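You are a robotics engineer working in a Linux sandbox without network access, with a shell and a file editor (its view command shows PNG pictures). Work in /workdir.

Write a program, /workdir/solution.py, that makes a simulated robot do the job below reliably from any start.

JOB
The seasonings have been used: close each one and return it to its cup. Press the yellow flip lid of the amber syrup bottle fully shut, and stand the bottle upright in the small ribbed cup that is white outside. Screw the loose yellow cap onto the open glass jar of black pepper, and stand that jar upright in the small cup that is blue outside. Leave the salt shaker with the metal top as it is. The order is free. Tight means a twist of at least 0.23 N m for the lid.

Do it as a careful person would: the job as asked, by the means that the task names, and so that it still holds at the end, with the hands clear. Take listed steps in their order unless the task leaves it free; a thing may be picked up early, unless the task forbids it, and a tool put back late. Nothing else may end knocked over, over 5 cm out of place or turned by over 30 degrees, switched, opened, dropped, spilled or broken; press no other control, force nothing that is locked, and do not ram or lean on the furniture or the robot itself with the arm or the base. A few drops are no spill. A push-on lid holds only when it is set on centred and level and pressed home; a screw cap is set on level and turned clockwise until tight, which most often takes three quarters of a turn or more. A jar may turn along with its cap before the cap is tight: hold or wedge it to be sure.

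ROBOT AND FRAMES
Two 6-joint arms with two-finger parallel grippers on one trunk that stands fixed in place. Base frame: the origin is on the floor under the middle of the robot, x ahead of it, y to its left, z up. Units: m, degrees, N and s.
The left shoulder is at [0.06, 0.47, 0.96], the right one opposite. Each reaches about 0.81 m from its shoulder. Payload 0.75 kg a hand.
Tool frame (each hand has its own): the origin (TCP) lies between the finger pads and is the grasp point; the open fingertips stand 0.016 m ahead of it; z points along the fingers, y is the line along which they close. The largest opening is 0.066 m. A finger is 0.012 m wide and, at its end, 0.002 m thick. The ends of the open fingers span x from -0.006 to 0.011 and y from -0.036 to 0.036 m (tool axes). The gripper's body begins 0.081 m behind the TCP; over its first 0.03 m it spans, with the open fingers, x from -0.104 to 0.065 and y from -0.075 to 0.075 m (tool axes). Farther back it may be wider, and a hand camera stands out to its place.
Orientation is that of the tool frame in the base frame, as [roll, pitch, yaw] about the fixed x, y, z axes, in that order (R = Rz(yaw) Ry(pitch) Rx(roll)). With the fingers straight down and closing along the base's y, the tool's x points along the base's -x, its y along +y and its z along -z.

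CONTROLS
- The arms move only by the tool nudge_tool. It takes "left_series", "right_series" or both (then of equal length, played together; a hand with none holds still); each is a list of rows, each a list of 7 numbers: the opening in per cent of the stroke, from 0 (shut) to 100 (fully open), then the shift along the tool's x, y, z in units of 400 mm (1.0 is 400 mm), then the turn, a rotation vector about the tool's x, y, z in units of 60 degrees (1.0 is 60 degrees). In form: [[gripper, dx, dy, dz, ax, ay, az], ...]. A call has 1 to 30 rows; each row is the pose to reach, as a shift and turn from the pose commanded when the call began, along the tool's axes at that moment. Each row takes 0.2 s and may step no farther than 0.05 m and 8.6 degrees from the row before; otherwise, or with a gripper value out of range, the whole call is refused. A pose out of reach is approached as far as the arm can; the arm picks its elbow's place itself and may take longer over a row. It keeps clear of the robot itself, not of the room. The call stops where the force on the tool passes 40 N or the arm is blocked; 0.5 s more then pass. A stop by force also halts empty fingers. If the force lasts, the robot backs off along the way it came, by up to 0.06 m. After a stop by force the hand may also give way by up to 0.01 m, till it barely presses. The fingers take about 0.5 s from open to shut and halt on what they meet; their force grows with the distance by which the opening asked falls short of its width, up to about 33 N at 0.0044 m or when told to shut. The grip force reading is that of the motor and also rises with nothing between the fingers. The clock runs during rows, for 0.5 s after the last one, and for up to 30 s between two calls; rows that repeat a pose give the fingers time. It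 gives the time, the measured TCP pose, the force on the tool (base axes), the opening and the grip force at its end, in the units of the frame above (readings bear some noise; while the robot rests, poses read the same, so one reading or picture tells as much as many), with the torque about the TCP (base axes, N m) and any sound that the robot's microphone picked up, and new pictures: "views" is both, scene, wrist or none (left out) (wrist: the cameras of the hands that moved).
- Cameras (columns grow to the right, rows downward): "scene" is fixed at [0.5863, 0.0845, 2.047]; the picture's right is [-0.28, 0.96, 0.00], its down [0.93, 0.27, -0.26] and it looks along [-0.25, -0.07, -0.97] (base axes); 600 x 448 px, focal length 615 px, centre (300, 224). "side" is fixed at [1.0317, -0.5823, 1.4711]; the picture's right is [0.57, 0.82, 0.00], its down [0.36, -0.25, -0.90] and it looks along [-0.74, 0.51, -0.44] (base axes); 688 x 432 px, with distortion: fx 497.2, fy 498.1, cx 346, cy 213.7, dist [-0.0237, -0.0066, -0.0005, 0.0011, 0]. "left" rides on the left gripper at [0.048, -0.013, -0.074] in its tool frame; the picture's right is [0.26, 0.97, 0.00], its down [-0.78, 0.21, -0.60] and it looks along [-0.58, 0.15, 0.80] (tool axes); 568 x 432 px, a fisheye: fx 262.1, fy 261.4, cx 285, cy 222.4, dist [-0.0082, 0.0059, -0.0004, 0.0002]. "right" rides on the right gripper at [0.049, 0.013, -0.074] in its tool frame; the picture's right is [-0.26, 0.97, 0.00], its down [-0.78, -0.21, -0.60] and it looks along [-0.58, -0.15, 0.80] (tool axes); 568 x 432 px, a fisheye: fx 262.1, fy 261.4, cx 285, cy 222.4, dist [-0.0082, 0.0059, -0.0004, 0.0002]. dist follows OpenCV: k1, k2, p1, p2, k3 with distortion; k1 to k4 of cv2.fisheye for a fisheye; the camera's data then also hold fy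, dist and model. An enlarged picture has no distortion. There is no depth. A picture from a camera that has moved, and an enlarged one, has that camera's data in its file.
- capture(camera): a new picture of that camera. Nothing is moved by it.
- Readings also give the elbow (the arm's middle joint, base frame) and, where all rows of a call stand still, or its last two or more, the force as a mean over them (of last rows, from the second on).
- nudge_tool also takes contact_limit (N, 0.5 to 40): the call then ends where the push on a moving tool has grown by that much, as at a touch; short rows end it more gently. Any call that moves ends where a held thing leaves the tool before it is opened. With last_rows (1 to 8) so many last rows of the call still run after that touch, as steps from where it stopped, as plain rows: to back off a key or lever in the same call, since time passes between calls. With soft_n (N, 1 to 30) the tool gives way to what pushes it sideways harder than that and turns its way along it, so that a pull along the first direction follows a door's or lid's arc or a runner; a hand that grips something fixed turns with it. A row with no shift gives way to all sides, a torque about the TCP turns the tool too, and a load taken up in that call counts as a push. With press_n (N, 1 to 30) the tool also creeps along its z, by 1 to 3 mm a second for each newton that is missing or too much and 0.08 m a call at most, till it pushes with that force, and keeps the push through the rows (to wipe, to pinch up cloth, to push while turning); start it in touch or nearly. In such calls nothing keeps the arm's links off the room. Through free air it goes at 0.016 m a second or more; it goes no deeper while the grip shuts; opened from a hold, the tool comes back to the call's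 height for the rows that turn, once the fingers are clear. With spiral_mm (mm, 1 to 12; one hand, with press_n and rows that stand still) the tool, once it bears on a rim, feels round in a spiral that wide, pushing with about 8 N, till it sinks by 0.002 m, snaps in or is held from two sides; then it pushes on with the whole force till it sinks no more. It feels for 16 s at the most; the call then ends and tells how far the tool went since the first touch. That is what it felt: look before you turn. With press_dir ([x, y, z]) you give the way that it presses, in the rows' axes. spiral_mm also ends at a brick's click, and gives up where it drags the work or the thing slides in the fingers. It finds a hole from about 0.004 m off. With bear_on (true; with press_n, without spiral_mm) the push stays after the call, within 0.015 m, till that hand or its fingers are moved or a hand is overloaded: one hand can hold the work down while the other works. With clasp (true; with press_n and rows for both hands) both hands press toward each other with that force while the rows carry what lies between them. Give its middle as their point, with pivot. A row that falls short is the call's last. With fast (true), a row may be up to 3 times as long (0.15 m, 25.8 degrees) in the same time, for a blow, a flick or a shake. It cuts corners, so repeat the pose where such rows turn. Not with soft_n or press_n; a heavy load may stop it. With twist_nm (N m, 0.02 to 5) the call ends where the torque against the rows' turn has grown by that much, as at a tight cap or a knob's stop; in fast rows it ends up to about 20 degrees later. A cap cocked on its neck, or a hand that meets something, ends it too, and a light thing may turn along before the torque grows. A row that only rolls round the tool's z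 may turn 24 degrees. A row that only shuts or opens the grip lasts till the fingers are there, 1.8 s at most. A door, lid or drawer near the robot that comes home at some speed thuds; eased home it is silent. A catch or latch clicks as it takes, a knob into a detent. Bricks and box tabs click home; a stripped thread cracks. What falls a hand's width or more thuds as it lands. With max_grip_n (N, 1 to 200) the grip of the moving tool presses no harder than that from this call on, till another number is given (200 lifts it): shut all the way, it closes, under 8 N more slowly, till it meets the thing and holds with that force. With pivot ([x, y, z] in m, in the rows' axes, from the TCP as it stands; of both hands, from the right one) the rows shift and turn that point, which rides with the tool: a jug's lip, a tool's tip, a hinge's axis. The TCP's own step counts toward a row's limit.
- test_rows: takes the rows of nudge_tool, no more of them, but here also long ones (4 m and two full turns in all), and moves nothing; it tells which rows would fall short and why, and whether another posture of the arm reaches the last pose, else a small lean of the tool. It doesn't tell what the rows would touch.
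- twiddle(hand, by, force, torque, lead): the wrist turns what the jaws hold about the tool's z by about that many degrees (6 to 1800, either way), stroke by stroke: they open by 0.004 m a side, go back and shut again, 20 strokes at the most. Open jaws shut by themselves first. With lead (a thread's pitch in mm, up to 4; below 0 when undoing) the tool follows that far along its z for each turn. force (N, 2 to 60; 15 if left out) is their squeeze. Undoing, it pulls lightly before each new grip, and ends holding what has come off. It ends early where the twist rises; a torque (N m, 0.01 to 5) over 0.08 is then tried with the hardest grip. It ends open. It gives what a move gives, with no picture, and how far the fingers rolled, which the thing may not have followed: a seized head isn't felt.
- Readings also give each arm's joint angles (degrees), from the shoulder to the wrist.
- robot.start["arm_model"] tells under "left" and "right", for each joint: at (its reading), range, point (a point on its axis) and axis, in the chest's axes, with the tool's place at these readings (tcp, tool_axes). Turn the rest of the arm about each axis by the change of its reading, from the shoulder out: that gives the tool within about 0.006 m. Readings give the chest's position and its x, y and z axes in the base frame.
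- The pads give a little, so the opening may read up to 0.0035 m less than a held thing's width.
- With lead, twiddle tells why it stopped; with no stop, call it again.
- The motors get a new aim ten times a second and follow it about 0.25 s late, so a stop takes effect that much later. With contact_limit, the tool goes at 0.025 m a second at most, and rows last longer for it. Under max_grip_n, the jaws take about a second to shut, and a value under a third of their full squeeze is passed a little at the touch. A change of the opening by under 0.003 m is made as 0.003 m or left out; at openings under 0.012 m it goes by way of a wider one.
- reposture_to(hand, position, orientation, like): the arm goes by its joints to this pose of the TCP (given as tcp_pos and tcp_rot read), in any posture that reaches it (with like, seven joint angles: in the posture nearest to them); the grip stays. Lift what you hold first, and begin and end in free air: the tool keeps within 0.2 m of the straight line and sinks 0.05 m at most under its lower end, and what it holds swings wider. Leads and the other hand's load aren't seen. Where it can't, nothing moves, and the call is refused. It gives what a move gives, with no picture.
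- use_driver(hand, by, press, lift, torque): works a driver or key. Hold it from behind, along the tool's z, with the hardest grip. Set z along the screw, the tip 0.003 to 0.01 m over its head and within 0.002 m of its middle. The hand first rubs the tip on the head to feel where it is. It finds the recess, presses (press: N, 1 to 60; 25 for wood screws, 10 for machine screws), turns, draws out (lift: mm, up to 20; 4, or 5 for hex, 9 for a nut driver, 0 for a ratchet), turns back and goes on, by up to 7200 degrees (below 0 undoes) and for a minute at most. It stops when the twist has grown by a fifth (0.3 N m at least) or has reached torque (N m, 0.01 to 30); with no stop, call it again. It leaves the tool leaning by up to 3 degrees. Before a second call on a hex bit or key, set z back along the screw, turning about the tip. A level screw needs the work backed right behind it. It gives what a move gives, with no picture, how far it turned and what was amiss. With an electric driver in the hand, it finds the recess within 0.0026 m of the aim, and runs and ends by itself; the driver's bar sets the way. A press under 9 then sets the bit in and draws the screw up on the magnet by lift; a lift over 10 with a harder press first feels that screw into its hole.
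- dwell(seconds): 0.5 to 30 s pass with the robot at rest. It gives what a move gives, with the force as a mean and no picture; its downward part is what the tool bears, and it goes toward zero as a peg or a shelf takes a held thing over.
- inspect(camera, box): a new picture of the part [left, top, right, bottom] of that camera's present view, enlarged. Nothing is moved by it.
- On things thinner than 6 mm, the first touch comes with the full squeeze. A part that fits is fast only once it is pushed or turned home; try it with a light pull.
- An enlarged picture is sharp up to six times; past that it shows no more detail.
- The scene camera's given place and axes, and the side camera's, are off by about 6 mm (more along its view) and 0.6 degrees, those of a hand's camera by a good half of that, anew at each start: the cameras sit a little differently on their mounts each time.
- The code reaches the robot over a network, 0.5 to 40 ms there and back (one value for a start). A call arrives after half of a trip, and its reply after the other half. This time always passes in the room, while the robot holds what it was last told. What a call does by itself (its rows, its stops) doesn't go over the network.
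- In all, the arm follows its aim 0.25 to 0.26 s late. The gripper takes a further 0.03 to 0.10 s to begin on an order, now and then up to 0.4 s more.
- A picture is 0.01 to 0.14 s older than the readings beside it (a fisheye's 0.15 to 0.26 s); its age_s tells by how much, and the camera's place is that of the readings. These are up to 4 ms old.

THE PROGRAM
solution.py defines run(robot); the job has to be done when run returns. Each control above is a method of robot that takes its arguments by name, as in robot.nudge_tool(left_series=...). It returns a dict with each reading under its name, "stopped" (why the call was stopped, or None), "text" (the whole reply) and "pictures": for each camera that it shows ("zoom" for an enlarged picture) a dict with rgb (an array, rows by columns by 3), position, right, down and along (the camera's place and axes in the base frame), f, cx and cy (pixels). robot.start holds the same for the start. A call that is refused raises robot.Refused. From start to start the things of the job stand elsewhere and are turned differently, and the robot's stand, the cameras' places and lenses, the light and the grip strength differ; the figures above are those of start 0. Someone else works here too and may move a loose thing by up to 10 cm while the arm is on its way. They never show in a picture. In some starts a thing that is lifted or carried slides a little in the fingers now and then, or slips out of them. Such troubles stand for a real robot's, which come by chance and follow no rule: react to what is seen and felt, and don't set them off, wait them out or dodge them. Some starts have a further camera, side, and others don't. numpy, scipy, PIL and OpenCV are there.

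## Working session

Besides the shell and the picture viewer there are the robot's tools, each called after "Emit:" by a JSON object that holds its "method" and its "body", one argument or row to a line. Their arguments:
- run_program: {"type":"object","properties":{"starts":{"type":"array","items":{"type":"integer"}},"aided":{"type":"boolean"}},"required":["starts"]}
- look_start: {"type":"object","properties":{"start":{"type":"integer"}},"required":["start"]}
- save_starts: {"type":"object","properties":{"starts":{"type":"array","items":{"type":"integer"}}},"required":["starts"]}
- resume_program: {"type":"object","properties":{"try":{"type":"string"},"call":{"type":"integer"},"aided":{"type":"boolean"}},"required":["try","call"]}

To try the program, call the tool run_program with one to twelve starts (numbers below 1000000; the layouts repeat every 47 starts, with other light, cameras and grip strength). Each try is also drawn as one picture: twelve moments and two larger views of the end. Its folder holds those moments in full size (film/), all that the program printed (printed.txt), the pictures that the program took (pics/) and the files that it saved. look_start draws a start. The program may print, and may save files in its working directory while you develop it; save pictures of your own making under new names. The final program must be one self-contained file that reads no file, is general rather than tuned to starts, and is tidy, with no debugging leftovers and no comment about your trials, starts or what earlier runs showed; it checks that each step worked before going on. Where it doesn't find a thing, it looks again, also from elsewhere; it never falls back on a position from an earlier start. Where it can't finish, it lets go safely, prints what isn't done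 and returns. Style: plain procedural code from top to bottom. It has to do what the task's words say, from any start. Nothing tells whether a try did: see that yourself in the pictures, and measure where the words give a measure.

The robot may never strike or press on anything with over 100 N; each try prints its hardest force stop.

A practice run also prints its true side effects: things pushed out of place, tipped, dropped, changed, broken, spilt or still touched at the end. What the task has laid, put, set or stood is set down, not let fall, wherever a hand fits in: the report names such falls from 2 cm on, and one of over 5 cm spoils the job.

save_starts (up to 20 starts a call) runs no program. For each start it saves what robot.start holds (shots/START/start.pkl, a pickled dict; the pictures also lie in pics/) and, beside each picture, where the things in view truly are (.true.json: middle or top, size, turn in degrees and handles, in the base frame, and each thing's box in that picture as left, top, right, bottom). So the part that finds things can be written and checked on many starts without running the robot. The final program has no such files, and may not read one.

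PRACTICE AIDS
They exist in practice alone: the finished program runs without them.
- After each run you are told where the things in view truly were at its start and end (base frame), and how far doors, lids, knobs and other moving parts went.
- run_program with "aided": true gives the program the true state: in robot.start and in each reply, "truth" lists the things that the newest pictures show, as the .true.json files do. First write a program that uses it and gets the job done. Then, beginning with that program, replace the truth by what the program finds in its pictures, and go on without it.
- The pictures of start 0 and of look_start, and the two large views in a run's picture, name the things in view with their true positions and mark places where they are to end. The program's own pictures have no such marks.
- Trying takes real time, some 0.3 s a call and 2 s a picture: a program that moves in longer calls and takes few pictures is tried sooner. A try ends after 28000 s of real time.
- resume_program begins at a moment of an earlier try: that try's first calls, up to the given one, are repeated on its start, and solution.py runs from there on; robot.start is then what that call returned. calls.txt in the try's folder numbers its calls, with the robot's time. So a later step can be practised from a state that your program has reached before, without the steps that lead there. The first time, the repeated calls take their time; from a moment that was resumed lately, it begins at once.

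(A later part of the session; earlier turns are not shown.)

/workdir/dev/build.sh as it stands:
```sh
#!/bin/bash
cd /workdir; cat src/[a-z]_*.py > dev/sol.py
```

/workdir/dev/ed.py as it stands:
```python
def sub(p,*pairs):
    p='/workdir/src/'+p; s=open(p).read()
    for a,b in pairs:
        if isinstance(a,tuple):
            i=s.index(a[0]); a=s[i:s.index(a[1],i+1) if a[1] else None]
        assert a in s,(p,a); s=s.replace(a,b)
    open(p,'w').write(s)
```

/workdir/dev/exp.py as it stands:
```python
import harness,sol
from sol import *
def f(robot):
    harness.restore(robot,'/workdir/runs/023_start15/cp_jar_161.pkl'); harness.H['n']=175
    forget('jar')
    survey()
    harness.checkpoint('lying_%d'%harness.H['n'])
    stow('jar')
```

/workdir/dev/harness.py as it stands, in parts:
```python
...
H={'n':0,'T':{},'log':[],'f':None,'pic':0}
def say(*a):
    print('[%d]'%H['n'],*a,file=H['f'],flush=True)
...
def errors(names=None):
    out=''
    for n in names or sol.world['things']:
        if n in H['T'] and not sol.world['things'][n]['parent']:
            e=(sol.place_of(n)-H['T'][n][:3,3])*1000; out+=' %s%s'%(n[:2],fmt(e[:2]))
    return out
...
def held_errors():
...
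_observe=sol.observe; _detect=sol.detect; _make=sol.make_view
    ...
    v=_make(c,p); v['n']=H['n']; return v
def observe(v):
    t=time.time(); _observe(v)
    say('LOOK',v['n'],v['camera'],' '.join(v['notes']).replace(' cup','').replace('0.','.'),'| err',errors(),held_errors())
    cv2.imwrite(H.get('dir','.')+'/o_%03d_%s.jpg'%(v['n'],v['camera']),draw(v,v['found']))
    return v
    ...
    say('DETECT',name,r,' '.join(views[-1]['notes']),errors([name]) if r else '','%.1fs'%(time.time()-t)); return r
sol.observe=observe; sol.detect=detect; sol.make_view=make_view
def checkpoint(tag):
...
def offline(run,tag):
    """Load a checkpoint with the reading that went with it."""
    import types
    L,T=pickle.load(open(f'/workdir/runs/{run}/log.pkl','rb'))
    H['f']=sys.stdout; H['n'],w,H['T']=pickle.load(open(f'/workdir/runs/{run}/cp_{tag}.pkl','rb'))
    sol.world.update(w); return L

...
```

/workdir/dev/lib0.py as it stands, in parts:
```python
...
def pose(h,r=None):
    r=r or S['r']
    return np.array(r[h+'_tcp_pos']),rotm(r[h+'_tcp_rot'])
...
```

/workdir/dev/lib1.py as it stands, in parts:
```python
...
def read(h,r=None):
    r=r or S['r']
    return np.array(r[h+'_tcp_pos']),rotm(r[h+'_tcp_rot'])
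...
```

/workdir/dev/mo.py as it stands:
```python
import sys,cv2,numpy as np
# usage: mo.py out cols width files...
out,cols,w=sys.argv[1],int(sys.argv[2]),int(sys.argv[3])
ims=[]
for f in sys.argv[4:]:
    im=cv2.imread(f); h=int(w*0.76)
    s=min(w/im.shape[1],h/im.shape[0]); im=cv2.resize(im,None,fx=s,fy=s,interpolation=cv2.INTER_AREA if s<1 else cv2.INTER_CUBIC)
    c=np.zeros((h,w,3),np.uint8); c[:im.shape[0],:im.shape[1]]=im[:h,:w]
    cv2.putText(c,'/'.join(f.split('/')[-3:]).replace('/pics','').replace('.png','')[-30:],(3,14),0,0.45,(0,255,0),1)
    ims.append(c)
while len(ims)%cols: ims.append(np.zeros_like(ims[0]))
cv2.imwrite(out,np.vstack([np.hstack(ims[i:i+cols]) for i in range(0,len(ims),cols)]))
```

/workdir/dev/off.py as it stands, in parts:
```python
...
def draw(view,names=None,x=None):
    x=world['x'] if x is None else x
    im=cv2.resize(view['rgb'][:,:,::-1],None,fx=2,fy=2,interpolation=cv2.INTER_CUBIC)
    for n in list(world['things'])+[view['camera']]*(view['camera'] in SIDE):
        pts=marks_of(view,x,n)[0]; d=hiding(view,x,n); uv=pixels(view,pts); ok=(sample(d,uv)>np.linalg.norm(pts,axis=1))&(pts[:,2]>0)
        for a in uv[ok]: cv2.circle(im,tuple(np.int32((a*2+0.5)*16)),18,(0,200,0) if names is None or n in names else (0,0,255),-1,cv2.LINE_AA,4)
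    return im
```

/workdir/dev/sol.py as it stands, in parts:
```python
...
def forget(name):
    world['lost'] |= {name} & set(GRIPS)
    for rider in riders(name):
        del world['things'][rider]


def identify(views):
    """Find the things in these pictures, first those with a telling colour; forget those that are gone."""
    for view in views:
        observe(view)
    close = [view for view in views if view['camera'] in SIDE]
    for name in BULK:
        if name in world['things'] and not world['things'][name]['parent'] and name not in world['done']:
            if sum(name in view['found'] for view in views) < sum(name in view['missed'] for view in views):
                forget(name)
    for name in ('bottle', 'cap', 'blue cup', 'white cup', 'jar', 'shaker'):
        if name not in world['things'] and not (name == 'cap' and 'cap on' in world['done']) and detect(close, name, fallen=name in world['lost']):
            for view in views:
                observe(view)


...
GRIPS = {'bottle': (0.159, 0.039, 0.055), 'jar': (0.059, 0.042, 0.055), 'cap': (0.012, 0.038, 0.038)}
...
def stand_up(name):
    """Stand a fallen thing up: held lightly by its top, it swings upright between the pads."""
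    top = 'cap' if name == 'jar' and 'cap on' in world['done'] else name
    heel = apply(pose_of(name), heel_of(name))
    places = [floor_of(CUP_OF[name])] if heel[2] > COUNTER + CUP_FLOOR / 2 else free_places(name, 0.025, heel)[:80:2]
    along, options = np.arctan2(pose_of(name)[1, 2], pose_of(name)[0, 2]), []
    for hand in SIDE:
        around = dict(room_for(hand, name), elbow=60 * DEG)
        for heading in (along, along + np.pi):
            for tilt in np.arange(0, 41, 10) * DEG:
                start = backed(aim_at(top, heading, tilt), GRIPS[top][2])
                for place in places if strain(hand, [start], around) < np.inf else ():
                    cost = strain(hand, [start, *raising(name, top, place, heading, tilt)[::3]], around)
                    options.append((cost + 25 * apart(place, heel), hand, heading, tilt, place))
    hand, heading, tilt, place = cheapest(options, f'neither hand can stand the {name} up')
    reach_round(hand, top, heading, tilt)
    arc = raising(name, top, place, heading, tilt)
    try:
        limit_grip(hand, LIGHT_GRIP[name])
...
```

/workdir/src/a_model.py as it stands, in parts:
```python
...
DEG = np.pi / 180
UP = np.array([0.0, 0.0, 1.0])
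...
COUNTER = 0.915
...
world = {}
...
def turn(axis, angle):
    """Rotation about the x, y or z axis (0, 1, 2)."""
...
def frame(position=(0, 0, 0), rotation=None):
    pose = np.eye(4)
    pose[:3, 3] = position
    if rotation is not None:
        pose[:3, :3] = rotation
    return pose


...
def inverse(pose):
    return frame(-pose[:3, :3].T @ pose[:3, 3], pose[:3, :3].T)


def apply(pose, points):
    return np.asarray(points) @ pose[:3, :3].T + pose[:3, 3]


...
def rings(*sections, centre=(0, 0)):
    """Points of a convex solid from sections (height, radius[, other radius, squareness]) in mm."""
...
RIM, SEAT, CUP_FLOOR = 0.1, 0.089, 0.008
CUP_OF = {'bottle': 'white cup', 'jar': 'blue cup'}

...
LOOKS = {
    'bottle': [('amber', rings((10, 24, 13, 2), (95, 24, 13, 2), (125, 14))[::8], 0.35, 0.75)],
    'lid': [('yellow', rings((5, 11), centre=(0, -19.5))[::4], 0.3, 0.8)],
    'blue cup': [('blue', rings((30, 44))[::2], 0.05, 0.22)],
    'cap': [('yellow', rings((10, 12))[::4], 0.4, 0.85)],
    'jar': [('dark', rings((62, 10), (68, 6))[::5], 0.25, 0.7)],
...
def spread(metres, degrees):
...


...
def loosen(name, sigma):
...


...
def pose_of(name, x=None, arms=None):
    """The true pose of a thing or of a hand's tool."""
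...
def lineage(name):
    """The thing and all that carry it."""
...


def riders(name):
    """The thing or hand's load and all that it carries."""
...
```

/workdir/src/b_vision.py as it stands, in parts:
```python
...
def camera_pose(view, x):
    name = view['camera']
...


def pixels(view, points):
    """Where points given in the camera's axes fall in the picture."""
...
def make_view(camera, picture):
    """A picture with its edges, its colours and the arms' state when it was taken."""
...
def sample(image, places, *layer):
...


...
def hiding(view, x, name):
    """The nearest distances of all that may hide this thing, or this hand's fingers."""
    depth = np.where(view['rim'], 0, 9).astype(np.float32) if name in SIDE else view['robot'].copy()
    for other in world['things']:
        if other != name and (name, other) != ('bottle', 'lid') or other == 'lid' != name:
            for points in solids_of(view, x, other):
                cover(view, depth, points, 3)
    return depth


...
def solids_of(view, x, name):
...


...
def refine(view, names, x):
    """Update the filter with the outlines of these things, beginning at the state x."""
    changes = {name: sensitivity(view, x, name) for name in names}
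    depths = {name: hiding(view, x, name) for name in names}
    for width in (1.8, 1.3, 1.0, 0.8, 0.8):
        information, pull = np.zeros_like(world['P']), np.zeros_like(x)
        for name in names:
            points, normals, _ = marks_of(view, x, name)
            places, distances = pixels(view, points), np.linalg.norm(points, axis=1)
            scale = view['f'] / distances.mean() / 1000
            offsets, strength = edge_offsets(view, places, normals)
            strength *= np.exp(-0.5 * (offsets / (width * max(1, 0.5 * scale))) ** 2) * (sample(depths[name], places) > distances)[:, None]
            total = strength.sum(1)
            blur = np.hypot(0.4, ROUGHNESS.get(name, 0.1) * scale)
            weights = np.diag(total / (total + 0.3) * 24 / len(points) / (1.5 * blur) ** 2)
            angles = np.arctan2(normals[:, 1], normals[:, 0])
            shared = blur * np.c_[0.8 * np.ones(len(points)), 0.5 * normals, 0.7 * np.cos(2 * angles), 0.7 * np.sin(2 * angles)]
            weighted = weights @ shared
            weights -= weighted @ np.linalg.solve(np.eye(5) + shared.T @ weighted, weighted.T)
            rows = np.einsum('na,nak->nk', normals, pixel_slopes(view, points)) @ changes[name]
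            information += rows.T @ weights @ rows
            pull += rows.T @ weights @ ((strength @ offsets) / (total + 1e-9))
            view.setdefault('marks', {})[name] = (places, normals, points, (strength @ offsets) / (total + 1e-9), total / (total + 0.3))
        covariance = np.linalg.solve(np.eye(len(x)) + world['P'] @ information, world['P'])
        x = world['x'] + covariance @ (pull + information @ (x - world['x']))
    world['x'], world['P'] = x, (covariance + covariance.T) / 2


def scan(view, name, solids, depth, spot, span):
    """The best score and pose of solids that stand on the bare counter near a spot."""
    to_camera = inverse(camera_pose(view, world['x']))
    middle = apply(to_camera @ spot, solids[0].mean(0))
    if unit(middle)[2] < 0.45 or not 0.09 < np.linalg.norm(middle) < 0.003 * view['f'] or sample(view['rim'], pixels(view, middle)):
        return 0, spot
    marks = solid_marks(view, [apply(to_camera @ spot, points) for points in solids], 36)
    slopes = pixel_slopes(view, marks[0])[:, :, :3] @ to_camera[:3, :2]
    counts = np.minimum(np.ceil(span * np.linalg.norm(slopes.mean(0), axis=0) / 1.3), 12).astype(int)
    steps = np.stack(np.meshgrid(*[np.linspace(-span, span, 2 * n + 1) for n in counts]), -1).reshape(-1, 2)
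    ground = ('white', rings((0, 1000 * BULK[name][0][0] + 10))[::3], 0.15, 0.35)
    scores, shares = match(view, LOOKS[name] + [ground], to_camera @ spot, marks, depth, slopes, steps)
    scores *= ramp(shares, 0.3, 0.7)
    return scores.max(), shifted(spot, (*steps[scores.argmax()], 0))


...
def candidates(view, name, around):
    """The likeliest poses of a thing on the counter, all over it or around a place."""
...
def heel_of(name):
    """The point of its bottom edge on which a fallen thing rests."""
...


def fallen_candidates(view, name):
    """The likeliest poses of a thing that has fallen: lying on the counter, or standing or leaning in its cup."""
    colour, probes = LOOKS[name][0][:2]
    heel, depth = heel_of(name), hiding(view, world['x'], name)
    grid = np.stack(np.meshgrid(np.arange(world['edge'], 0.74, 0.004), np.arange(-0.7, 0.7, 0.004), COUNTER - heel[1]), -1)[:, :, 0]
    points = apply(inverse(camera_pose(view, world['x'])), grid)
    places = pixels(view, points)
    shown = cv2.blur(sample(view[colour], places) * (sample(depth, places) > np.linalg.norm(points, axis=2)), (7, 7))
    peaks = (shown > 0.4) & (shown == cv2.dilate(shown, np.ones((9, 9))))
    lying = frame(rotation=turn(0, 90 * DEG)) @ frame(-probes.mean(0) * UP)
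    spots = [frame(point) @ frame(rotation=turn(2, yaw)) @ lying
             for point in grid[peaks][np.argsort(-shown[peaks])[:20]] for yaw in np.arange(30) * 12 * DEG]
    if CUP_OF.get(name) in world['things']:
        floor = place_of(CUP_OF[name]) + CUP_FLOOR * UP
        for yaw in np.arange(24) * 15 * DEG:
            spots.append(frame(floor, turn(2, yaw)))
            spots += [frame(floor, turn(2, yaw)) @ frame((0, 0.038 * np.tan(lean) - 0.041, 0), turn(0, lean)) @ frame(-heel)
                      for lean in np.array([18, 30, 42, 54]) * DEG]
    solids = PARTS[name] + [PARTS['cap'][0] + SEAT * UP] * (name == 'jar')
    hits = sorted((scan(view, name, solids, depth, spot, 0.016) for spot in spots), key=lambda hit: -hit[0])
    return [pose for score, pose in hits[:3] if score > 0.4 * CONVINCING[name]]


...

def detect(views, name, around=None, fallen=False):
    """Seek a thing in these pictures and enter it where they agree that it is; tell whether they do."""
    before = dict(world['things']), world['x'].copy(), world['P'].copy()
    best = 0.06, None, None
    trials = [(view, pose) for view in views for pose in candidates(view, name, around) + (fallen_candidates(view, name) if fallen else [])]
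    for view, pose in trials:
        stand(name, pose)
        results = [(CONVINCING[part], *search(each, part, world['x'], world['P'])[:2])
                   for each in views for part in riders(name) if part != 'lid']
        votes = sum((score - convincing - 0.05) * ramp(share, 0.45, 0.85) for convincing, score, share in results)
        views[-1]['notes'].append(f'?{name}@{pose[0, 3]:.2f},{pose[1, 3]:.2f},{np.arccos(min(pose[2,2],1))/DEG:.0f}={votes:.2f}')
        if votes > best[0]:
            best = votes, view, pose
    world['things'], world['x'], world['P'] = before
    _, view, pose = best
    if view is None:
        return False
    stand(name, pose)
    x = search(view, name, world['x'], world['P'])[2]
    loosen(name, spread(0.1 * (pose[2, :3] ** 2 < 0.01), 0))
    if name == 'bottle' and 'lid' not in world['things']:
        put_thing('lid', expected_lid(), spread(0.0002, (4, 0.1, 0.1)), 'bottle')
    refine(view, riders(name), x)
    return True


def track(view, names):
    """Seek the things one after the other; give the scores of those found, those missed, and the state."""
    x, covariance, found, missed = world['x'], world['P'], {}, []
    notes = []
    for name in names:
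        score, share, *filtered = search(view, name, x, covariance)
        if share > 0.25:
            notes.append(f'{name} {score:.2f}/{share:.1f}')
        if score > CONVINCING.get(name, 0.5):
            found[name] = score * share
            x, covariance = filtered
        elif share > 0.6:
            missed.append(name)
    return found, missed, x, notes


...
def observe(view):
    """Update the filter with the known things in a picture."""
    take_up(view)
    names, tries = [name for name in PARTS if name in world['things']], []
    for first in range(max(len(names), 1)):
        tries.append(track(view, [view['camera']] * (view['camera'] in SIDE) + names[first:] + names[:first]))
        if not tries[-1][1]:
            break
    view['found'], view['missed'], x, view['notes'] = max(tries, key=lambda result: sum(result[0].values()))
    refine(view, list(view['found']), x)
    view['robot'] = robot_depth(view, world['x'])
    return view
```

```bash
cd /workdir; cat dev/off.py | head -80; head -20 runs/030_start15/calls.txt | cut -c1-250; tail -30 runs/030_start15/log.txt | cut -c1-260; cat dev/mock.py
```

```text
import sys,pickle,json,glob,time,types
sys.path.insert(0,'/workdir/dev')
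import numpy as np,cv2
import sol
from sol import *
np.set_printoptions(precision=2,suppress=True,linewidth=200)
NAMES={'cane syrup bottle':'bottle','spice jar':'jar','lid':'cap','drippings dish':'white cup','ramekin':'blue cup','salt shaker':'shaker'}
def true_poses(lst,T=None):
    T={} if T is None else T
    lst=lst['things'] if isinstance(lst,dict) else lst
    for t in lst:
        if t['name'] in NAMES and 'top' not in t and 'centre' in t:
            T[NAMES[t['name']]]=frame((*t['centre'][:2],COUNTER),turn(2,t.get('yaw',0)*DEG))
    return T
def shot_truth(s):
    T={}
    for k in (s,s+47,s-47):
        for f in glob.glob(f'/workdir/shots/{k}/pics/*.true.json'): true_poses(json.load(open(f)),T)
    if 'cap' not in T and 'shaker' in T: T['cap']=shifted(T['shaker'],(0,0.59,0))
    return T
def start(r):
    begin(types.SimpleNamespace(start=r))
def draw(view,names=None,x=None):
    x=world['x'] if x is None else x
    im=cv2.resize(view['rgb'][:,:,::-1],None,fx=2,fy=2,interpolation=cv2.INTER_CUBIC)
    for n in list(world['things'])+[view['camera']]*(view['camera'] in SIDE):
        pts=marks_of(view,x,n)[0]; d=hiding(view,x,n); uv=pixels(view,pts); ok=(sample(d,uv)>np.linalg.norm(pts,axis=1))&(pts[:,2]>0)
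        for a in uv[ok]: cv2.circle(im,tuple(np.int32((a*2+0.5)*16)),18,(0,200,0) if names is None or n in names else (0,0,255),-1,cv2.LINE_AA,4)
    return im
1 1.4 s nudge_tool
2 2.7 s nudge_tool
3 3.9 s nudge_tool
4 5.2 s nudge_tool
5 5.2 s capture
6 12.9 s nudge_tool
7 12.9 s capture
8 15.5 s nudge_tool
9 15.6 s capture
10 19.2 s nudge_tool
11 19.2 s capture
12 24.6 s nudge_tool
13 26.4 s nudge_tool
14 29.3 s nudge_tool
15 29.4 s capture
16 32.0 s nudge_tool
17 32.0 s capture
18 35.6 s nudge_tool
19 35.7 s capture
20 41.1 s nudge_tool
[196] LOOK 196 right right .93/1.0 cap .01/.4 jar .57/.4 | err  bo(3.9 -0.3) bl(2.2 -0.7) wh(4.5 -0.9) sh(6.2 -1.3) ja(-22.3 -2.8)  HELD jar(24 -0 -1) tilt 90/90 HELD cap(27 1 -1) tilt 90/90
[196] Traceback (most recent call last):
  File "/workdir/dev/harness.py", line 66, in go
    try: f(spy)
         ~^^^^^
  File "/workdir/dev/exp.py", line 8, in f
    stow('jar')
    ~~~~^^^^^^^
  File "/workdir/dev/sol.py", line 1479, in stow
    need(name, cup)
    ~~~~^^^^^^^^^^^
  File "/workdir/dev/sol.py", line 1451, in need
    stand_up(name)
    ~~~~~~~~^^^^^^
  File "/workdir/dev/harness.py", line 87, in g
    say('>>',name,*[x if isinstance(x,str) else '%.0f'%(x/DEG) for x in a if isinstance(x,(str,float))]); r=f(*a,**k)
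                                                                                                            ~^^^^^^^^
  File "/workdir/dev/sol.py", line 1428, in stand_up
    reach_round(hand, top, heading, tilt)
    ~~~~~~~~~~~^^^^^^^^^^^^^^^^^^^^^^^^^^
  File "/workdir/dev/harness.py", line 87, in g
    say('>>',name,*[x if isinstance(x,str) else '%.0f'%(x/DEG) for x in a if isinstance(x,(str,float))]); r=f(*a,**k)
                                                                                                            ~^^^^^^^^
  File "/workdir/dev/sol.py", line 1241, in reach_round
    confirm(hand, name, planned)
    ~~~~~~~^^^^^^^^^^^^^^^^^^^^^
  File "/workdir/dev/sol.py", line 1083, in confirm
    raise Trouble(f'the {name} is not where it was')
sol.Trouble: the cap is not where it was

import sys,time,warnings; warnings.simplefilter('ignore'); sys.path.insert(0,'/workdir/dev')
from off import *
LAY=pickle.load(open('/workdir/dev/layouts.pkl','rb'))
EDGE={}
def setq(hand,q):
    P=forward(hand,q); R=world['reading']
    R[hand+'_tcp_pos']=P[:3,3]; R[hand+'_tcp_rot']=Rotation.from_matrix(P[:3,:3]).as_euler('xyz',degrees=True)
    R[hand+'_joint angles']=np.insert(q/DEG*SIGNS[hand],2,0)
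LOG=[]
def play(hand,path,rest=1,bearing_down=0):
    if path: setq(hand,path[-1]-world['x'][BLOCK[hand+' joints']])
    return 'click'
def set_grip(hand,w,rest=2,bearing_down=0):
    if w==0:
        for n in GRIPS:
            if n in world['things'] and np.linalg.norm(apply(pose_of(n),GRIPS[n][0]*UP)-apply(pose_of(hand),PAD))<0.008: w=GRIPS[n][1]
    world['reading'][hand+'_gripper_width']=w; return w
def press(hand,force,rows=6,roll=0,**o):
    held=[n for n,t in world['things'].items() if t['parent']==hand]
    if held:
        n=held[0]; p=place_of(n); z=COUNTER
        for c,h in (('white cup',CUP_FLOOR),('blue cup',CUP_FLOOR),('jar',SEAT)):
            if c!=n and np.linalg.norm((place_of(c)-p)[:2])<0.02 and p[2]>COUNTER+h-0.003: z=max(z,COUNTER+h)
        glide(hand,shifted(pose_of(hand),(z-p[2])*UP))
    return {'text':'click','stopped':'torque' if roll else None}
sol.play=play; sol.set_grip=set_grip; sol.press=press
sol.look=lambda c:{n:1 for n in world['things']}
sol.measure_lid=lambda h:0
sol.measure_hold=lambda h,n:{n:1 for n in world['things']}
sol.tighten=lambda h:True
sol.constrain=lambda *a:None
_ch=sol.cheapest
def ch(options,complaint):
    r=_ch(options,complaint); LOG.append('%.1f'%min(o[0] for o in options)); return r
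sol.cheapest=ch
_pick=sol.pick
def pick(name,options):
    o=min(options,key=lambda o:o[0],default=None)
    if o: LOG.append('[%s %s%d]'%(name,o[1][0],round(o[2]/DEG)))
    return _pick(name,options)
sol.pick=pick
_hold=sol.hold_jar
def hold(h):
    if world['things']['jar']['parent']!=h: LOG.append('hold %s@%.2f,%.2f'%(h[0],*place_of('jar')[:2]))
    _hold(h)
sol.hold_jar=hold
def one(s,jitter=None):
    r=pickle.load(open(f'/workdir/shots/{s}/start.pkl','rb')); start(r); world['reading']=dict(r)
    e,T=LAY[s]; T=dict(T); e=min((0.292,0.338,0.382),key=lambda a:abs(a-e-0.004)) if s!=6 else 0.338
    fill={'blue cup':(0.5,0.42),'white cup':(0.5,-0.3),'cap':(0.5,0.12),'shaker':(0.55,-0.42)}
    for n in fill:
        if n not in T: T[n]=frame((*fill[n],COUNTER))
    if jitter is not None:
        n=jitter.choice(['bottle','jar','cap','blue cup','white cup'])
        while True:
            a=jitter.uniform(0,7); p=T[n][:3,3]+jitter.uniform(0.04,0.1)*np.array([np.cos(a),np.sin(a),0])
            if p[0]>e+BULK[n][0][0] and all(m==n or np.linalg.norm(p-T[m][:3,3])>BULK[n][0][0]+BULK[m][0][0]+0.02 for m in T): break
        T[n]=frame(p,T[n][:3,:3]); LOG.append('%s->%.2f,%.2f'%(n,*p[:2]))
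    for n,p in T.items(): stand(n,p,0.001)
    put_thing('lid',lid_pose(80*DEG),spread(0.001,1),'bottle'); world['edge']=e
    for h in SIDE: setq(h,HOME)
    ok=True
    for name,step,_ in STEPS:
        try: step(); world['done'].add(name)
        except Trouble as t: LOG.append(f'** {name}: {t}'); ok=False; break
    return ok
if __name__=='__main__':
    args=sys.argv[1:]; jit=args and args[0].startswith('j')
    for s in [int(a) for a in args[bool(jit):]] or range(47):
        LOG.clear(); t=time.time(); one(s,np.random.default_rng(s+1000*int(args[0][1:])) if jit else None); print(s,' '.join(LOG),'%.0fs'%(time.time()-t),flush=True)
```

```bash
cd /workdir/dev; cat > /tmp/e.py <<'EOF'
from ed import sub
sub('b_vision.py',
("        if other != name and (name, other) != ('bottle', 'lid') or other == 'lid' != name:\n",
 "        if other != name and not (name == 'cap' and other in lineage(name)):\n"),
("            view.setdefault('marks', {})[name] = (places, normals, points, (strength @ offsets) / (total + 1e-9), total / (total + 0.3))\n",""),
("def scan(view, name, solids, depth, spot, span):","def scan(view, name, solids, depth, spot, span, *looks):"),
("LOOKS[name] + [ground]","[*LOOKS[name], *looks, ground]"),
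(("def fallen_candidates","    if CUP_OF.get(name)"),
'''def fallen_candidates(view, name):
    """The likeliest poses of a closed thing that has fallen: lying on the counter, or standing or leaning in its cup."""
    heel, top, depth = heel_of(name), YELLOW_TOP[name] * UP, hiding(view, world['x'], name)
    grid = np.stack(np.meshgrid(np.arange(world['edge'], 0.74, 0.004), np.arange(-0.7, 0.7, 0.004), COUNTER - heel[1]), -1)[:, :, 0]
    points = apply(inverse(camera_pose(view, world['x'])), grid)
    places = pixels(view, points)
    shown = cv2.blur(sample(view['yellow'], places) * (sample(depth, places) > np.linalg.norm(points, axis=2)), (5, 5))
    peaks = (shown > 0.4) & (shown == cv2.dilate(shown, np.ones((9, 9))))
    spots = [frame(point) @ frame(rotation=turn(2, yaw) @ turn(0, 90 * DEG)) @ frame(-top)
             for point in grid[peaks][np.argsort(-shown[peaks])[:12]] for yaw in np.arange(45) * 8 * DEG]
'''),
("    if CUP_OF.get(name) in world","    if CUP_OF[name] in world"),
("    hits = sorted((scan(view, name, solids, depth, spot, 0.016) for spot in spots), key=lambda hit: -hit[0])\n",
 "    yellow = ('yellow', rings((0, 10))[::4] * (1, 1, 0) + top, 0.3, 0.7)\n    hits = sorted((scan(view, name, solids, depth, spot, 0.016, yellow) for spot in spots), key=lambda hit: -hit[0])\n"),
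("def detect(views, name, around=None, fallen=False):","def detect(views, name, around=None):"),
("    trials = [(view, pose) for view in views for pose in candidates(view, name, around) + (fallen_candidates(view, name) if fallen else [])]\n",
 "    fallen = name in world['lost'] and (name == 'bottle' or name == 'jar' and 'cap on' in world['done'])\n    trials = [(view, pose) for view in views for pose in candidates(view, name, around) + (fallen_candidates(view, name) if fallen else [])]\n"),
("        views[-1]['notes'].append(f'?{name}@{pose[0, 3]:.2f},{pose[1, 3]:.2f},{np.arccos(min(pose[2,2],1))/DEG:.0f}={votes:.2f}')\n",""),
("    x = search(view, name, world['x'], world['P'])[2]\n    loosen(name, spread(0.1","    x = search(view, 'cap' if 'cap' in riders(name) else name, world['x'], world['P'])[2]\n    loosen(name, spread(0.1"),
("    notes = []\n",""),
("        if share > 0.25:\n            notes.append(f'{name} {score:.2f}/{share:.1f}')\n",""),
("return found, missed, x, notes","return found, missed, x"),
("view['found'], view['missed'], x, view['notes'] =","view['found'], view['missed'], x ="),
)
sub('a_model.py',("CUP_OF = {","YELLOW_TOP = {'bottle': 0.163, 'jar': 0.098}\nCUP_OF = {"))
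sub('d_task.py',("detect(close, name, fallen=name in world['lost'])","detect(close, name)"),
("world['lost'] |= {name} & set(GRIPS)","world['lost'].add(name)"))
s=open('harness.py').read()
i=s.index("def observe(v):"); j=s.index("sol.observe=observe")
s=s[:i]+'''_search=sol.search; _track=sol.track; _stand=sol.stand; N=[]
def search(v,name,x,P):
    r=_search(v,name,x,P)
    if r[1]>0.25: N.append(f'{name} {r[0]:.2f}/{r[1]:.1f}')
    return r
def track(v,names):
    N.clear(); r=_track(v,names); v.setdefault('tries',[]).append((sum(r[0].values()),list(N))); return r
def stand(name,pose,*a):
    N.append(f'\\n      ?{name}@{pose[0, 3]:.3f},{pose[1, 3]:.3f},{np.arccos(min(pose[2,2],1))/DEG:.0f}'); return _stand(name,pose,*a)
sol.search=search; sol.track=track; sol.stand=stand
def observe(v):
    v['tries']=[]; _observe(v); notes=max(v['tries'],key=lambda t:t[0])[1]
    say('LOOK',v['n'],v['camera'],' '.join(notes).replace(' cup','').replace('0.','.'),'| err',errors(),held_errors())
    cv2.imwrite(H.get('dir','.')+'/o_%03d_%s.jpg'%(v['n'],v['camera']),draw(v,v['found']))
    return v
def detect(views,name,*a,**k):
    N.clear(); t=time.time(); r=_detect(views,name,*a,**k)
    say('DETECT',name,r,errors([name]) if r else '','%.1fs'%(time.time()-t),' '.join(N).replace(' '+name+' ',' ').replace('0.','.')); return r
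'''+s[j:]
open('harness.py','w').write(s)
EOF
python /tmp/e.py 2>&1 || PYTHONPATH=. python /tmp/e.py; cd ..; bash dev/build.sh; grep -n "notes\|'marks'" dev/sol.py; cat > dev/t14.py <<'EOF'
import sys,time; sys.path.insert(0,'/workdir/dev')
import harness,sol,pickle
from sol import *
L=harness.offline('030_start15','lying_192'); harness.H['dir']='/tmp'
print(len(L))
views=[]; world['reading']=L[0][2]
forget('jar')
for k,a,r in L:
    if 'left_tcp_pos' in r: world['reading']=r
    if k=='capture': views.append(sol.make_view(a['camera'],r['pictures'][a['camera']])); views[-1]['n']=len(views)
identify(views[:7])
print(pose_of('jar').round(3)); print(apply(pose_of('jar'),0.05*UP))
for v in views[7:]: sol.observe(v)
print(apply(pose_of('jar'),0.05*UP)); print(harness.H['T']['jar'][:3,3])
EOF
python dev/t14.py 2>&1 | cut -c1-250 | tail -42
```

```text
Traceback (most recent call last):
  File "/tmp/e.py", line 1, in <module>
    from ed import sub
ModuleNotFoundError: No module named 'ed'
      ?jar@.381,-.001,90 .62/.9 cap .66/1.0 .61/.9 cap .61/1.0 .60/.9 cap .60/1.0 .67/.5 .57/.9 cap .66/1.0 .57/.9 cap .48/1.0 
      ?jar@.383,.010,90 .60/.9 cap .62/1.0 .59/.9 cap .57/1.0 .49/.9 cap .54/1.0 .65/.6 .55/.8 cap .66/1.0 .52/.9 cap .48/1.0 
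      ?jar@.383,.009,90 .58/.9 cap .61/1.0 .60/.9 cap .58/1.0 .50/.9 cap .55/1.0 .65/.6 .57/.9 cap .67/1.0 .53/.9 cap .47/1.0 
      ?jar@.760,.243,0 .43/.5 cap .00/1.0 .50/.5 cap .05/.4 .31/.6 cap .00/1.0 .19/.3 cap .05/.3 
      ?jar@.760,-.232,0 .26/.6 cap .00/1.0 cap .06/.3 .26/.7 cap .00/1.0 .34/.6 
      ?jar@.385,.010,90 .58/.9 cap .61/1.0 .60/.9 cap .58/1.0 .50/.9 cap .54/1.0 .65/.5 .55/.9 cap .63/1.0 .51/.9 cap .48/1.0 
      ?jar@.384,-.003,90 .62/.9 cap .67/1.0 .60/.9 cap .61/1.0 .58/.9 cap .59/1.0 .70/.5 .57/.9 cap .65/1.0 .59/.9 cap .51/1.0 
      ?jar@.387,.019,90 .48/.9 cap .58/1.0 .49/.9 cap .52/1.0 .41/.9 cap .55/1.0 .55/.5 .37/.8 cap .61/1.0 .45/.9 cap .49/1.0 
      ?jar@.760,-.040,0 .29/.7 cap .00/1.0 .26/.7 cap .00/1.0 .25/.7 cap .00/.7 .25/.7 cap .00/1.0 
      ?jar@.307,-.067,0 .39/.6 cap .10/.4 .37/.4 cap .00/.4 .39/.5 cap .00/1.0 
      ?jar@.388,-.003,90 .61/.9 cap .65/1.0 .59/.9 cap .59/1.0 .62/.9 cap .58/1.0 .68/.5 .56/.9 cap .64/1.0 .53/.9 cap .48/1.0 
      ?jar@.387,-.008,90 .63/.8 cap .69/1.0 .61/.9 cap .62/1.0 .59/.9 cap .64/1.0 .67/.5 .56/.9 cap .60/1.0 .49/.9 cap .41/1.0 
      ?jar@.387,.013,90 .60/.9 cap .62/1.0 .59/.9 cap .57/1.0 .51/.9 cap .58/1.0 .64/.5 .55/.9 cap .64/1.0 .52/.9 cap .46/1.0 
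      ?jar@.318,-.500,0 cap .03/.3 
      ?jar@.320,-.540,0 .45/.5 cap .15/.3 
      ?jar@.313,-.100,0 .34/.6 cap .21/.4 .36/.5 cap .00/.5 .51/.3 cap .00/1.0 
      ?jar@.760,-.087,0 .30/.6 cap .00/1.0 .24/.7 cap .00/1.0 .24/.4 cap .10/.3 .42/.7 cap .00/1.0 
      ?jar@.383,-.025,90 .55/.8 cap .67/1.0 .58/.8 cap .68/1.0 .45/.9 cap .59/1.0 .57/.5 .47/.9 cap .55/1.0 .41/.9 cap .42/1.0 
      ?jar@.383,-.014,90 .62/.8 cap .69/1.0 .64/.9 cap .59/1.0 .60/.9 cap .60/1.0 .67/.5 .55/.9 cap .58/1.0 .49/.9 cap .42/1.0 
      ?jar@.387,-.036,90 .52/.8 cap .62/1.0 .50/.8 cap .59/1.0 .31/.9 cap .57/1.0 .46/.5 .39/.9 cap .38/1.0 .38/.9 cap .37/1.0 
      ?jar@.760,-.112,0 .32/.7 cap .00/1.0 .31/.5 cap .00/1.0 cap .09/.3 .47/.7 cap .00/1.0 
      ?jar@.760,-.070,0 .29/.6 cap .00/1.0 .24/.6 cap .00/1.0 .28/.4 cap .05/.3 .26/.7 cap .00/1.0 
      ?jar@.387,-.027,90 .55/.8 cap .66/1.0 .56/.8 cap .64/1.0 .53/.9 cap .58/1.0 .60/.5 .48/.9 cap .46/1.0 .40/.9 cap .43/1.0 
      ?jar@.388,-.004,90 .61/.9 cap .67/1.0 .59/.9 cap .60/1.0 .61/.9 cap .58/1.0 .67/.5 .53/.9 cap .64/1.0 .55/.9 cap .49/1.0 
      ?jar@.387,-.010,90 .61/.8 cap .67/1.0 .65/.9 cap .61/1.0 .58/.9 cap .64/1.0 .66/.5 .55/.9 cap .57/1.0 .49/.9 cap .42/1.0 
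      ?jar@.381,-.001,90 cap .66/1.0
[192] LOOK 1 scene bottle .85/.4 lid .56/.7 blue .86/1.0 cap .62/1.0 jar .70/.8 white .60/.4 shaker .27/.5 | err  bo(3.9 -0.4) bl(2.2 -0.7) wh(4.4 -0.9) sh(6.3 -1.6) ja(-45.3 -2.8) 
[192] LOOK 2 left left .95/1.0 blue .84/1.0 cap .70/1.0 jar .60/.9 | err  bo(3.9 -0.3) bl(2.2 -0.7) wh(4.4 -0.9) sh(6.3 -1.6) ja(-45.3 -3.2) 
[192] LOOK 3 left left .85/1.0 blue .88/1.0 cap .63/1.0 jar .65/.8 | err  bo(3.9 -0.3) bl(2.1 -0.7) wh(4.4 -0.8) sh(6.4 -1.5) ja(-45.1 -3.0) 
[192] LOOK 4 left left .89/1.0 blue .88/1.0 cap .58/1.0 jar .62/.8 white .36/.5 | err  bo(4.0 -0.3) bl(2.1 -0.6) wh(4.5 -0.8) sh(6.5 -1.5) ja(-45.0 -3.0) 
[192] LOOK 5 right right .91/1.0 bottle .85/.5 lid .28/.5 jar .61/.5 white .43/.5 shaker .60/1.0 | err  bo(4.0 -0.3) bl(2.1 -0.7) wh(4.5 -0.9) sh(6.5 -1.5) ja(-45.0 -3.0) 
[192] LOOK 6 right right .87/1.0 bottle .68/.4 lid .43/.9 cap .60/1.0 jar .47/.8 | err  bo(4.0 -0.3) bl(2.0 -0.6) wh(4.5 -0.9) sh(6.6 -1.6) ja(-45.2 -2.8) 
[192] LOOK 7 right right .84/1.0 lid .71/.9 blue .97/.5 cap .40/1.0 jar .51/.8 white .75/.3 shaker .71/.5 bottle .93/.5 | err  bo(4.0 -0.3) bl(2.0 -0.6) wh(4.5 -0.9) sh(6.5 -1.6) ja(-45.2 -2.6) 
[[-0.  -0.   1.   0.4]
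 [ 1.   0.   0.  -0. ]
 [-0.   1.   0.   0.9]
 [ 0.   0.   0.   1. ]]
[ 0.4 -0.   0.9]
[192] LOOK 8 scene bottle .82/.4 lid .52/.6 blue .86/1.0 cap .66/1.0 jar .48/.8 white .57/.4 shaker .23/.5 | err  bo(4.0 -0.3) bl(2.0 -0.6) wh(4.5 -0.9) sh(6.5 -1.6) ja(-45.1 -2.6) 
[192] LOOK 9 right right .93/1.0 cap .12/1.0 jar .35/.3 | err  bo(4.0 -0.3) bl(2.0 -0.6) wh(4.5 -0.9) sh(6.5 -1.6) ja(-45.1 -2.6) 
[ 0.4 -0.   0.9]
[ 0.4 -0.   0.9]
```

View /tmp/o_009_right.jpg

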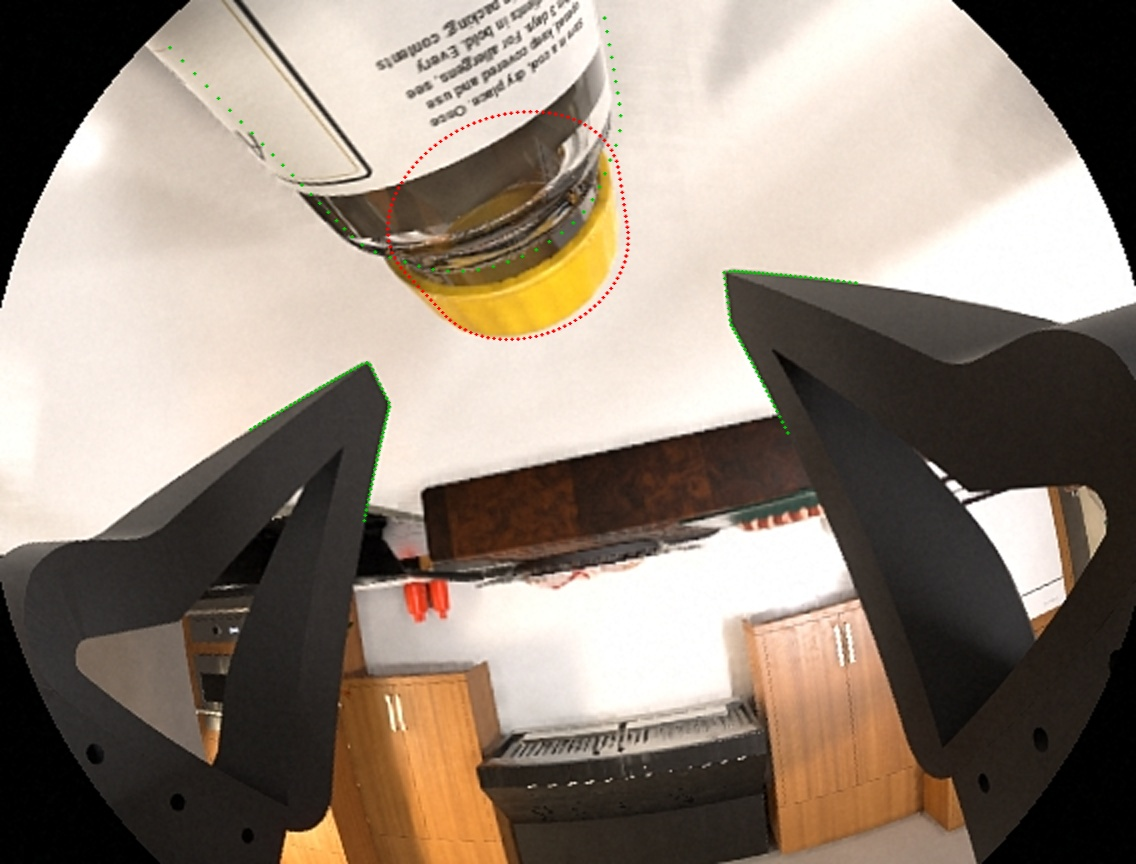

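```bash
cd /workdir/dev; cat > /tmp/e.py <<'EOF'
from ed import sub
sub('b_vision.py',
("""        if other != name and not (name == 'cap' and other in lineage(name)):
            for points in solids_of(view, x, other):
""","""        if other != name:
            for points in solids_of(view, x, other)[:1 if name == 'cap' and other in lineage(name) else None]:
"""))
EOF
PYTHONPATH=. python /tmp/e.py; cd ..; bash dev/build.sh; python dev/t14.py 2>&1 | cut -c1-250 | grep -v '^  ' | tail -18
```

```text
[192] LOOK 7 right right .84/1.0 bottle .94/.5 lid .71/.9 blue .96/.5 white .66/.3 shaker .71/.5 | err  bo(4.0 -0.3) bl(2.2 -0.7) wh(4.5 -0.9) sh(6.4 -1.5) 
[192] DETECT jar True  ja(-45.9 -4.8) 10.9s 
[192] LOOK 1 scene bottle .85/.4 lid .56/.7 blue .86/1.0 cap .83/.7 jar .69/.8 white .60/.4 shaker .27/.5 | err  bo(3.9 -0.4) bl(2.2 -0.7) wh(4.4 -0.9) sh(6.2 -1.6) ja(-45.1 -2.9) 
[192] LOOK 2 left left .95/1.0 blue .84/1.0 cap .89/.6 jar .59/.9 | err  bo(3.9 -0.3) bl(2.2 -0.7) wh(4.4 -0.9) sh(6.3 -1.6) ja(-45.1 -3.1) 
[192] LOOK 3 left left .85/1.0 blue .88/1.0 cap .90/.7 jar .65/.8 | err  bo(3.9 -0.3) bl(2.1 -0.7) wh(4.4 -0.9) sh(6.3 -1.6) ja(-44.9 -3.0) 
[192] LOOK 4 left left .89/1.0 blue .89/1.0 cap .91/.6 jar .58/.8 white .41/.5 | err  bo(3.9 -0.3) bl(2.1 -0.7) wh(4.5 -0.8) sh(6.4 -1.5) ja(-44.9 -3.0) 
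[192] LOOK 5 right right .91/1.0 bottle .85/.5 lid .28/.5 jar .62/.5 white .43/.5 shaker .59/1.0 | err  bo(3.9 -0.3) bl(2.1 -0.7) wh(4.5 -0.9) sh(6.5 -1.6) ja(-45.0 -2.9) 
[192] LOOK 6 right right .87/1.0 bottle .68/.4 lid .43/.9 cap .88/.6 jar .52/.8 | err  bo(4.0 -0.3) bl(2.0 -0.6) wh(4.5 -0.9) sh(6.5 -1.6) ja(-45.1 -2.8) 
[192] LOOK 7 right right .84/1.0 bottle .94/.5 lid .71/.9 blue .97/.5 cap .93/.6 jar .53/.8 white .66/.4 shaker .66/.5 | err  bo(3.9 -0.4) bl(2.0 -0.7) wh(4.4 -0.9) sh(6.5 -1.6) ja(-45.1 -2.6) 
[[-0.  -0.   1.   0.4]
 [ 1.   0.   0.  -0. ]
 [-0.   1.   0.   0.9]
 [ 0.   0.   0.   1. ]]
[ 0.4 -0.   0.9]
[192] LOOK 8 scene bottle .82/.4 lid .52/.6 blue .86/1.0 cap .89/.6 jar .51/.8 white .57/.4 shaker .23/.5 | err  bo(3.9 -0.3) bl(2.0 -0.6) wh(4.4 -0.9) sh(6.4 -1.6) ja(-45.0 -2.6) 
[192] LOOK 9 right right .93/1.0 cap .97/.5 jar .17/.3 | err  bo(3.8 -0.5) bl(2.0 -1.0) wh(4.3 -1.0) sh(6.1 -1.4) ja(-45.1 -2.9) 
[ 0.4 -0.   0.9]
[ 0.4 -0.   0.9]
```

Emit:
{"method": "resume_program", "body": {
  "try": "023_start15",
  "call": 175,
  "aided": true
}}

```text
start 15: the program ran to its end; ended at 376 s after 27 calls; force stops 0; side effects: spice tipped; picture: runs/031_start15/film.png
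truly, at the start (base frame, m): cane syrup bottle flip lid middle [0.517, -0.245, 1.102], turned to 80.0 degrees (shut 0.0, open 150.0); cane syrup bottle middle [0.507, -0.229, 0.998], turned -150.0 degrees; fat dish top [0.381, -0.247, 0.923], turned -102.0 degrees; spice jar middle [0.5, -0.119, 0.965], turned 19.0 degrees; ramekin top [0.434, 0.164, 0.923], turned -99.0 degrees; salt shaker middle [0.5, -0.534, 0.959], turned -90.0 degrees; drippings dish middle [0.381, -0.247, 0.938], turned -102.0 degrees; ramekin middle [0.434, 0.164, 0.938], turned -99.0 degrees
truly, at the end (base frame, m): cane syrup bottle flip lid middle [0.38, -0.244, 1.094], turned to -0.0 degrees (shut 0.0, open 150.0); cane syrup bottle middle [0.381, -0.244, 1.006], turned -145.0 degrees; fat dish top [0.381, -0.247, 0.923], turned -102.0 degrees; spice jar middle [0.429, -0.009, 0.937], turned -90.0 degrees; ramekin top [0.434, 0.164, 0.923], turned -99.0 degrees; lid middle [0.473, -0.009, 0.937], turned -90.0 degrees; ramekin middle [0.434, 0.164, 0.938], turned -99.0 degrees; drippings dish middle [0.381, -0.247, 0.938], turned -102.0 degrees
truly, parts that move: cane syrup bottle flip lid turns from 0 (shut) to 150 (open) degrees: 80 at the start, -0 to 80 on the way, -0 at the end
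Traceback (most recent call last):
  File "/workdir/dev/harness.py", line 97, in g
    say('>>',name,*[x if isinstance(x,str) else '%.0f'%(x/DEG) for x in a if isinstance(x,(str,float))]); r=f(*a,**k)
                                                                                                            ~^^^^^^^^
  File "/workdir/dev/sol.py", line 1239, in reach_round
    confirm(hand, name, planned)
    ~~~~~~~^^^^^^^^^^^^^^^^^^^^^
  File "/workdir/dev/sol.py", line 1079, in confirm
    raise Trouble(f'the {name} is not where it was')
sol.Trouble: the cap is not where it was
```

```bash
cd /workdir; grep -v '^  ' runs/031_start15/log.txt | tail -16 | cut -c1-250; ls runs/031_start15; python dev/mo.py /tmp/m.png 2 700 $(ls runs/031_start15/o_*right.jpg | tail -2)
```

```text
[192] CHECKPOINT lying_192
[193] LOOK 193 scene bottle .86/.4 lid .55/.7 blue .86/1.0 cap .89/.6 jar .51/.8 white .58/.4 shaker .24/.5 | err  bo(4.0 -0.4) bl(2.1 -0.8) wh(4.5 -1.0) sh(6.1 -1.6) ja(-44.9 -2.5)  HELD jar(1 -1 -1) tilt 90/90
[193] >> stand_up jar
[193] >> reach_round right cap 1 40
[194] nudge r 24  (491.7 -110.6 1013.9) F (-14 -16 -4) Mz -0.1 j6 57 w66.0 
[195] nudge r 6  (450.2 -2.9 965.6) F (-9 -15 0) Mz -0.23 j6 69 w66.0 
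[196] LOOK 196 right right .94/1.0 cap .84/.4 jar .00/.5 | err  bo(4.0 -0.5) bl(2.1 -0.9) wh(4.5 -1.0) sh(6.1 -1.5) ja(-44.9 -2.6)  HELD jar(1 -1 -1) tilt 90/90 HELD cap(-2 0 -1) tilt 90/90
[197] nudge r 3  (458.1 -2.2 963.3) F (3 6 4) Mz -0.21 j6 67 w66.0 
[198] LOOK 198 right right .95/1.0 cap .87/.4 jar .00/.5 | err  bo(4.0 -0.5) bl(2.1 -0.9) wh(4.5 -1.0) sh(6.1 -1.5) ja(-44.9 -2.6)  HELD jar(1 -1 -1) tilt 90/90 HELD cap(-2 0 -1) tilt 91/90
[199] nudge r 6  (472.9 -3.2 936.1) F (-13 -20 -0) Mz -0.18 j6 69 w66.0 
[200] nudge r 3  (474.8 -3.4 944.7) F (-13 -23 -3) Mz 0.16 j6 69 w66.0 
[201] nudge r 3  (474.0 -3.0 943.2) F (-8 -12 -0) Mz 0.06 j6 69 w66.0 
[202] LOOK 202 right right .81/.7 cap .30/.3 jar .04/.3 | err  bo(4.0 -0.5) bl(2.1 -0.9) wh(4.5 -1.0) sh(6.1 -1.5) ja(-45.9 3.4)  HELD jar(0 5 -1) tilt 90/90 HELD cap(-2 6 -1) tilt 91/90
[202] Traceback (most recent call last):
sol.Trouble: the cap is not where it was

calls.txt
cp_lying_192.pkl
film
film.png
log.pkl
log.txt
o_176_scene.jpg
o_178_left.jpg
o_180_left.jpg
o_182_left.jpg
o_186_right.jpg
o_188_right.jpg
o_190_right.jpg
o_193_scene.jpg
o_196_right.jpg
o_198_right.jpg
o_202_right.jpg
pics
printed.txt
solution.py
```

View /tmp/m.png

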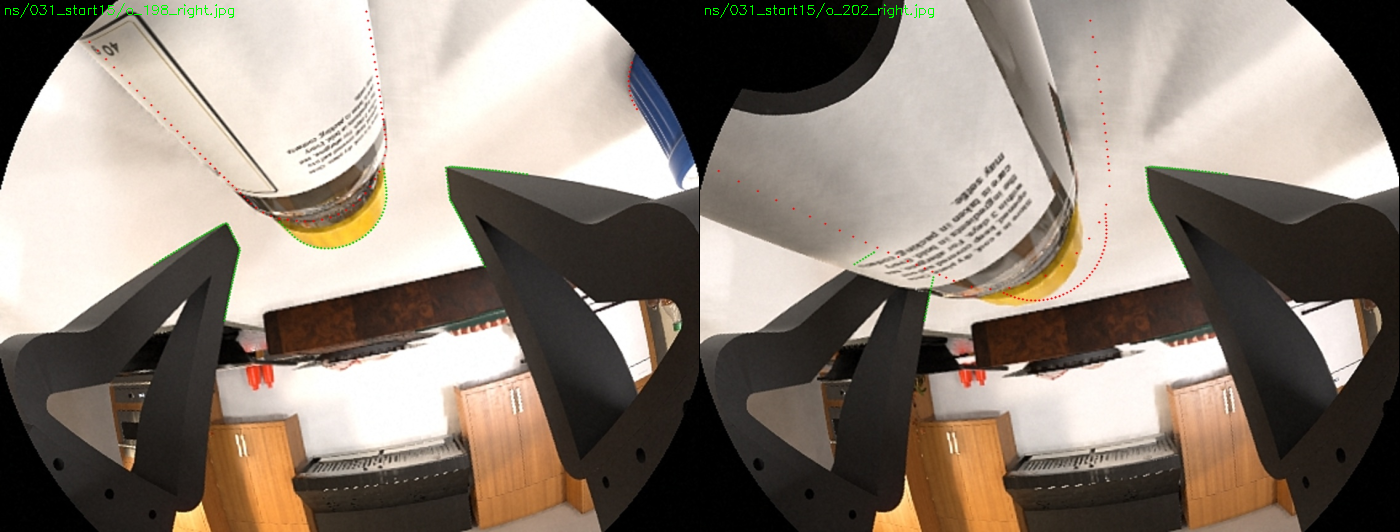

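```bash
cd /workdir/dev; cat > /tmp/e.py <<'EOF'
from ed import sub
sub('f_carry.py',
("""        for heading in (along, along + np.pi):
            for tilt in np.arange(0, 41, 10) * DEG:
""","""        for heading, steepest in ((along, 20), (along + np.pi, 40)):
            for tilt in np.arange(0, steepest + 1, 10) * DEG:
"""))
EOF
PYTHONPATH=. python /tmp/e.py; cd ..; bash dev/build.sh; cp solution.py dev/stub.py; cp dev/sol.py solution.py; cp dev/exp.py dev/exp_lying.py; printf 'import harness,sol\ndef f(robot): sol.run(robot)\n' > dev/exp.py; python -m pyflakes solution.py 2>&1 | head; cat dev/stub.py
```

```text
python3.13: No module named pyflakes
import sys
sys.path.insert(0,'/workdir/dev')
def run(robot):
    import harness, exp
    harness.go(robot,exp.f)
```

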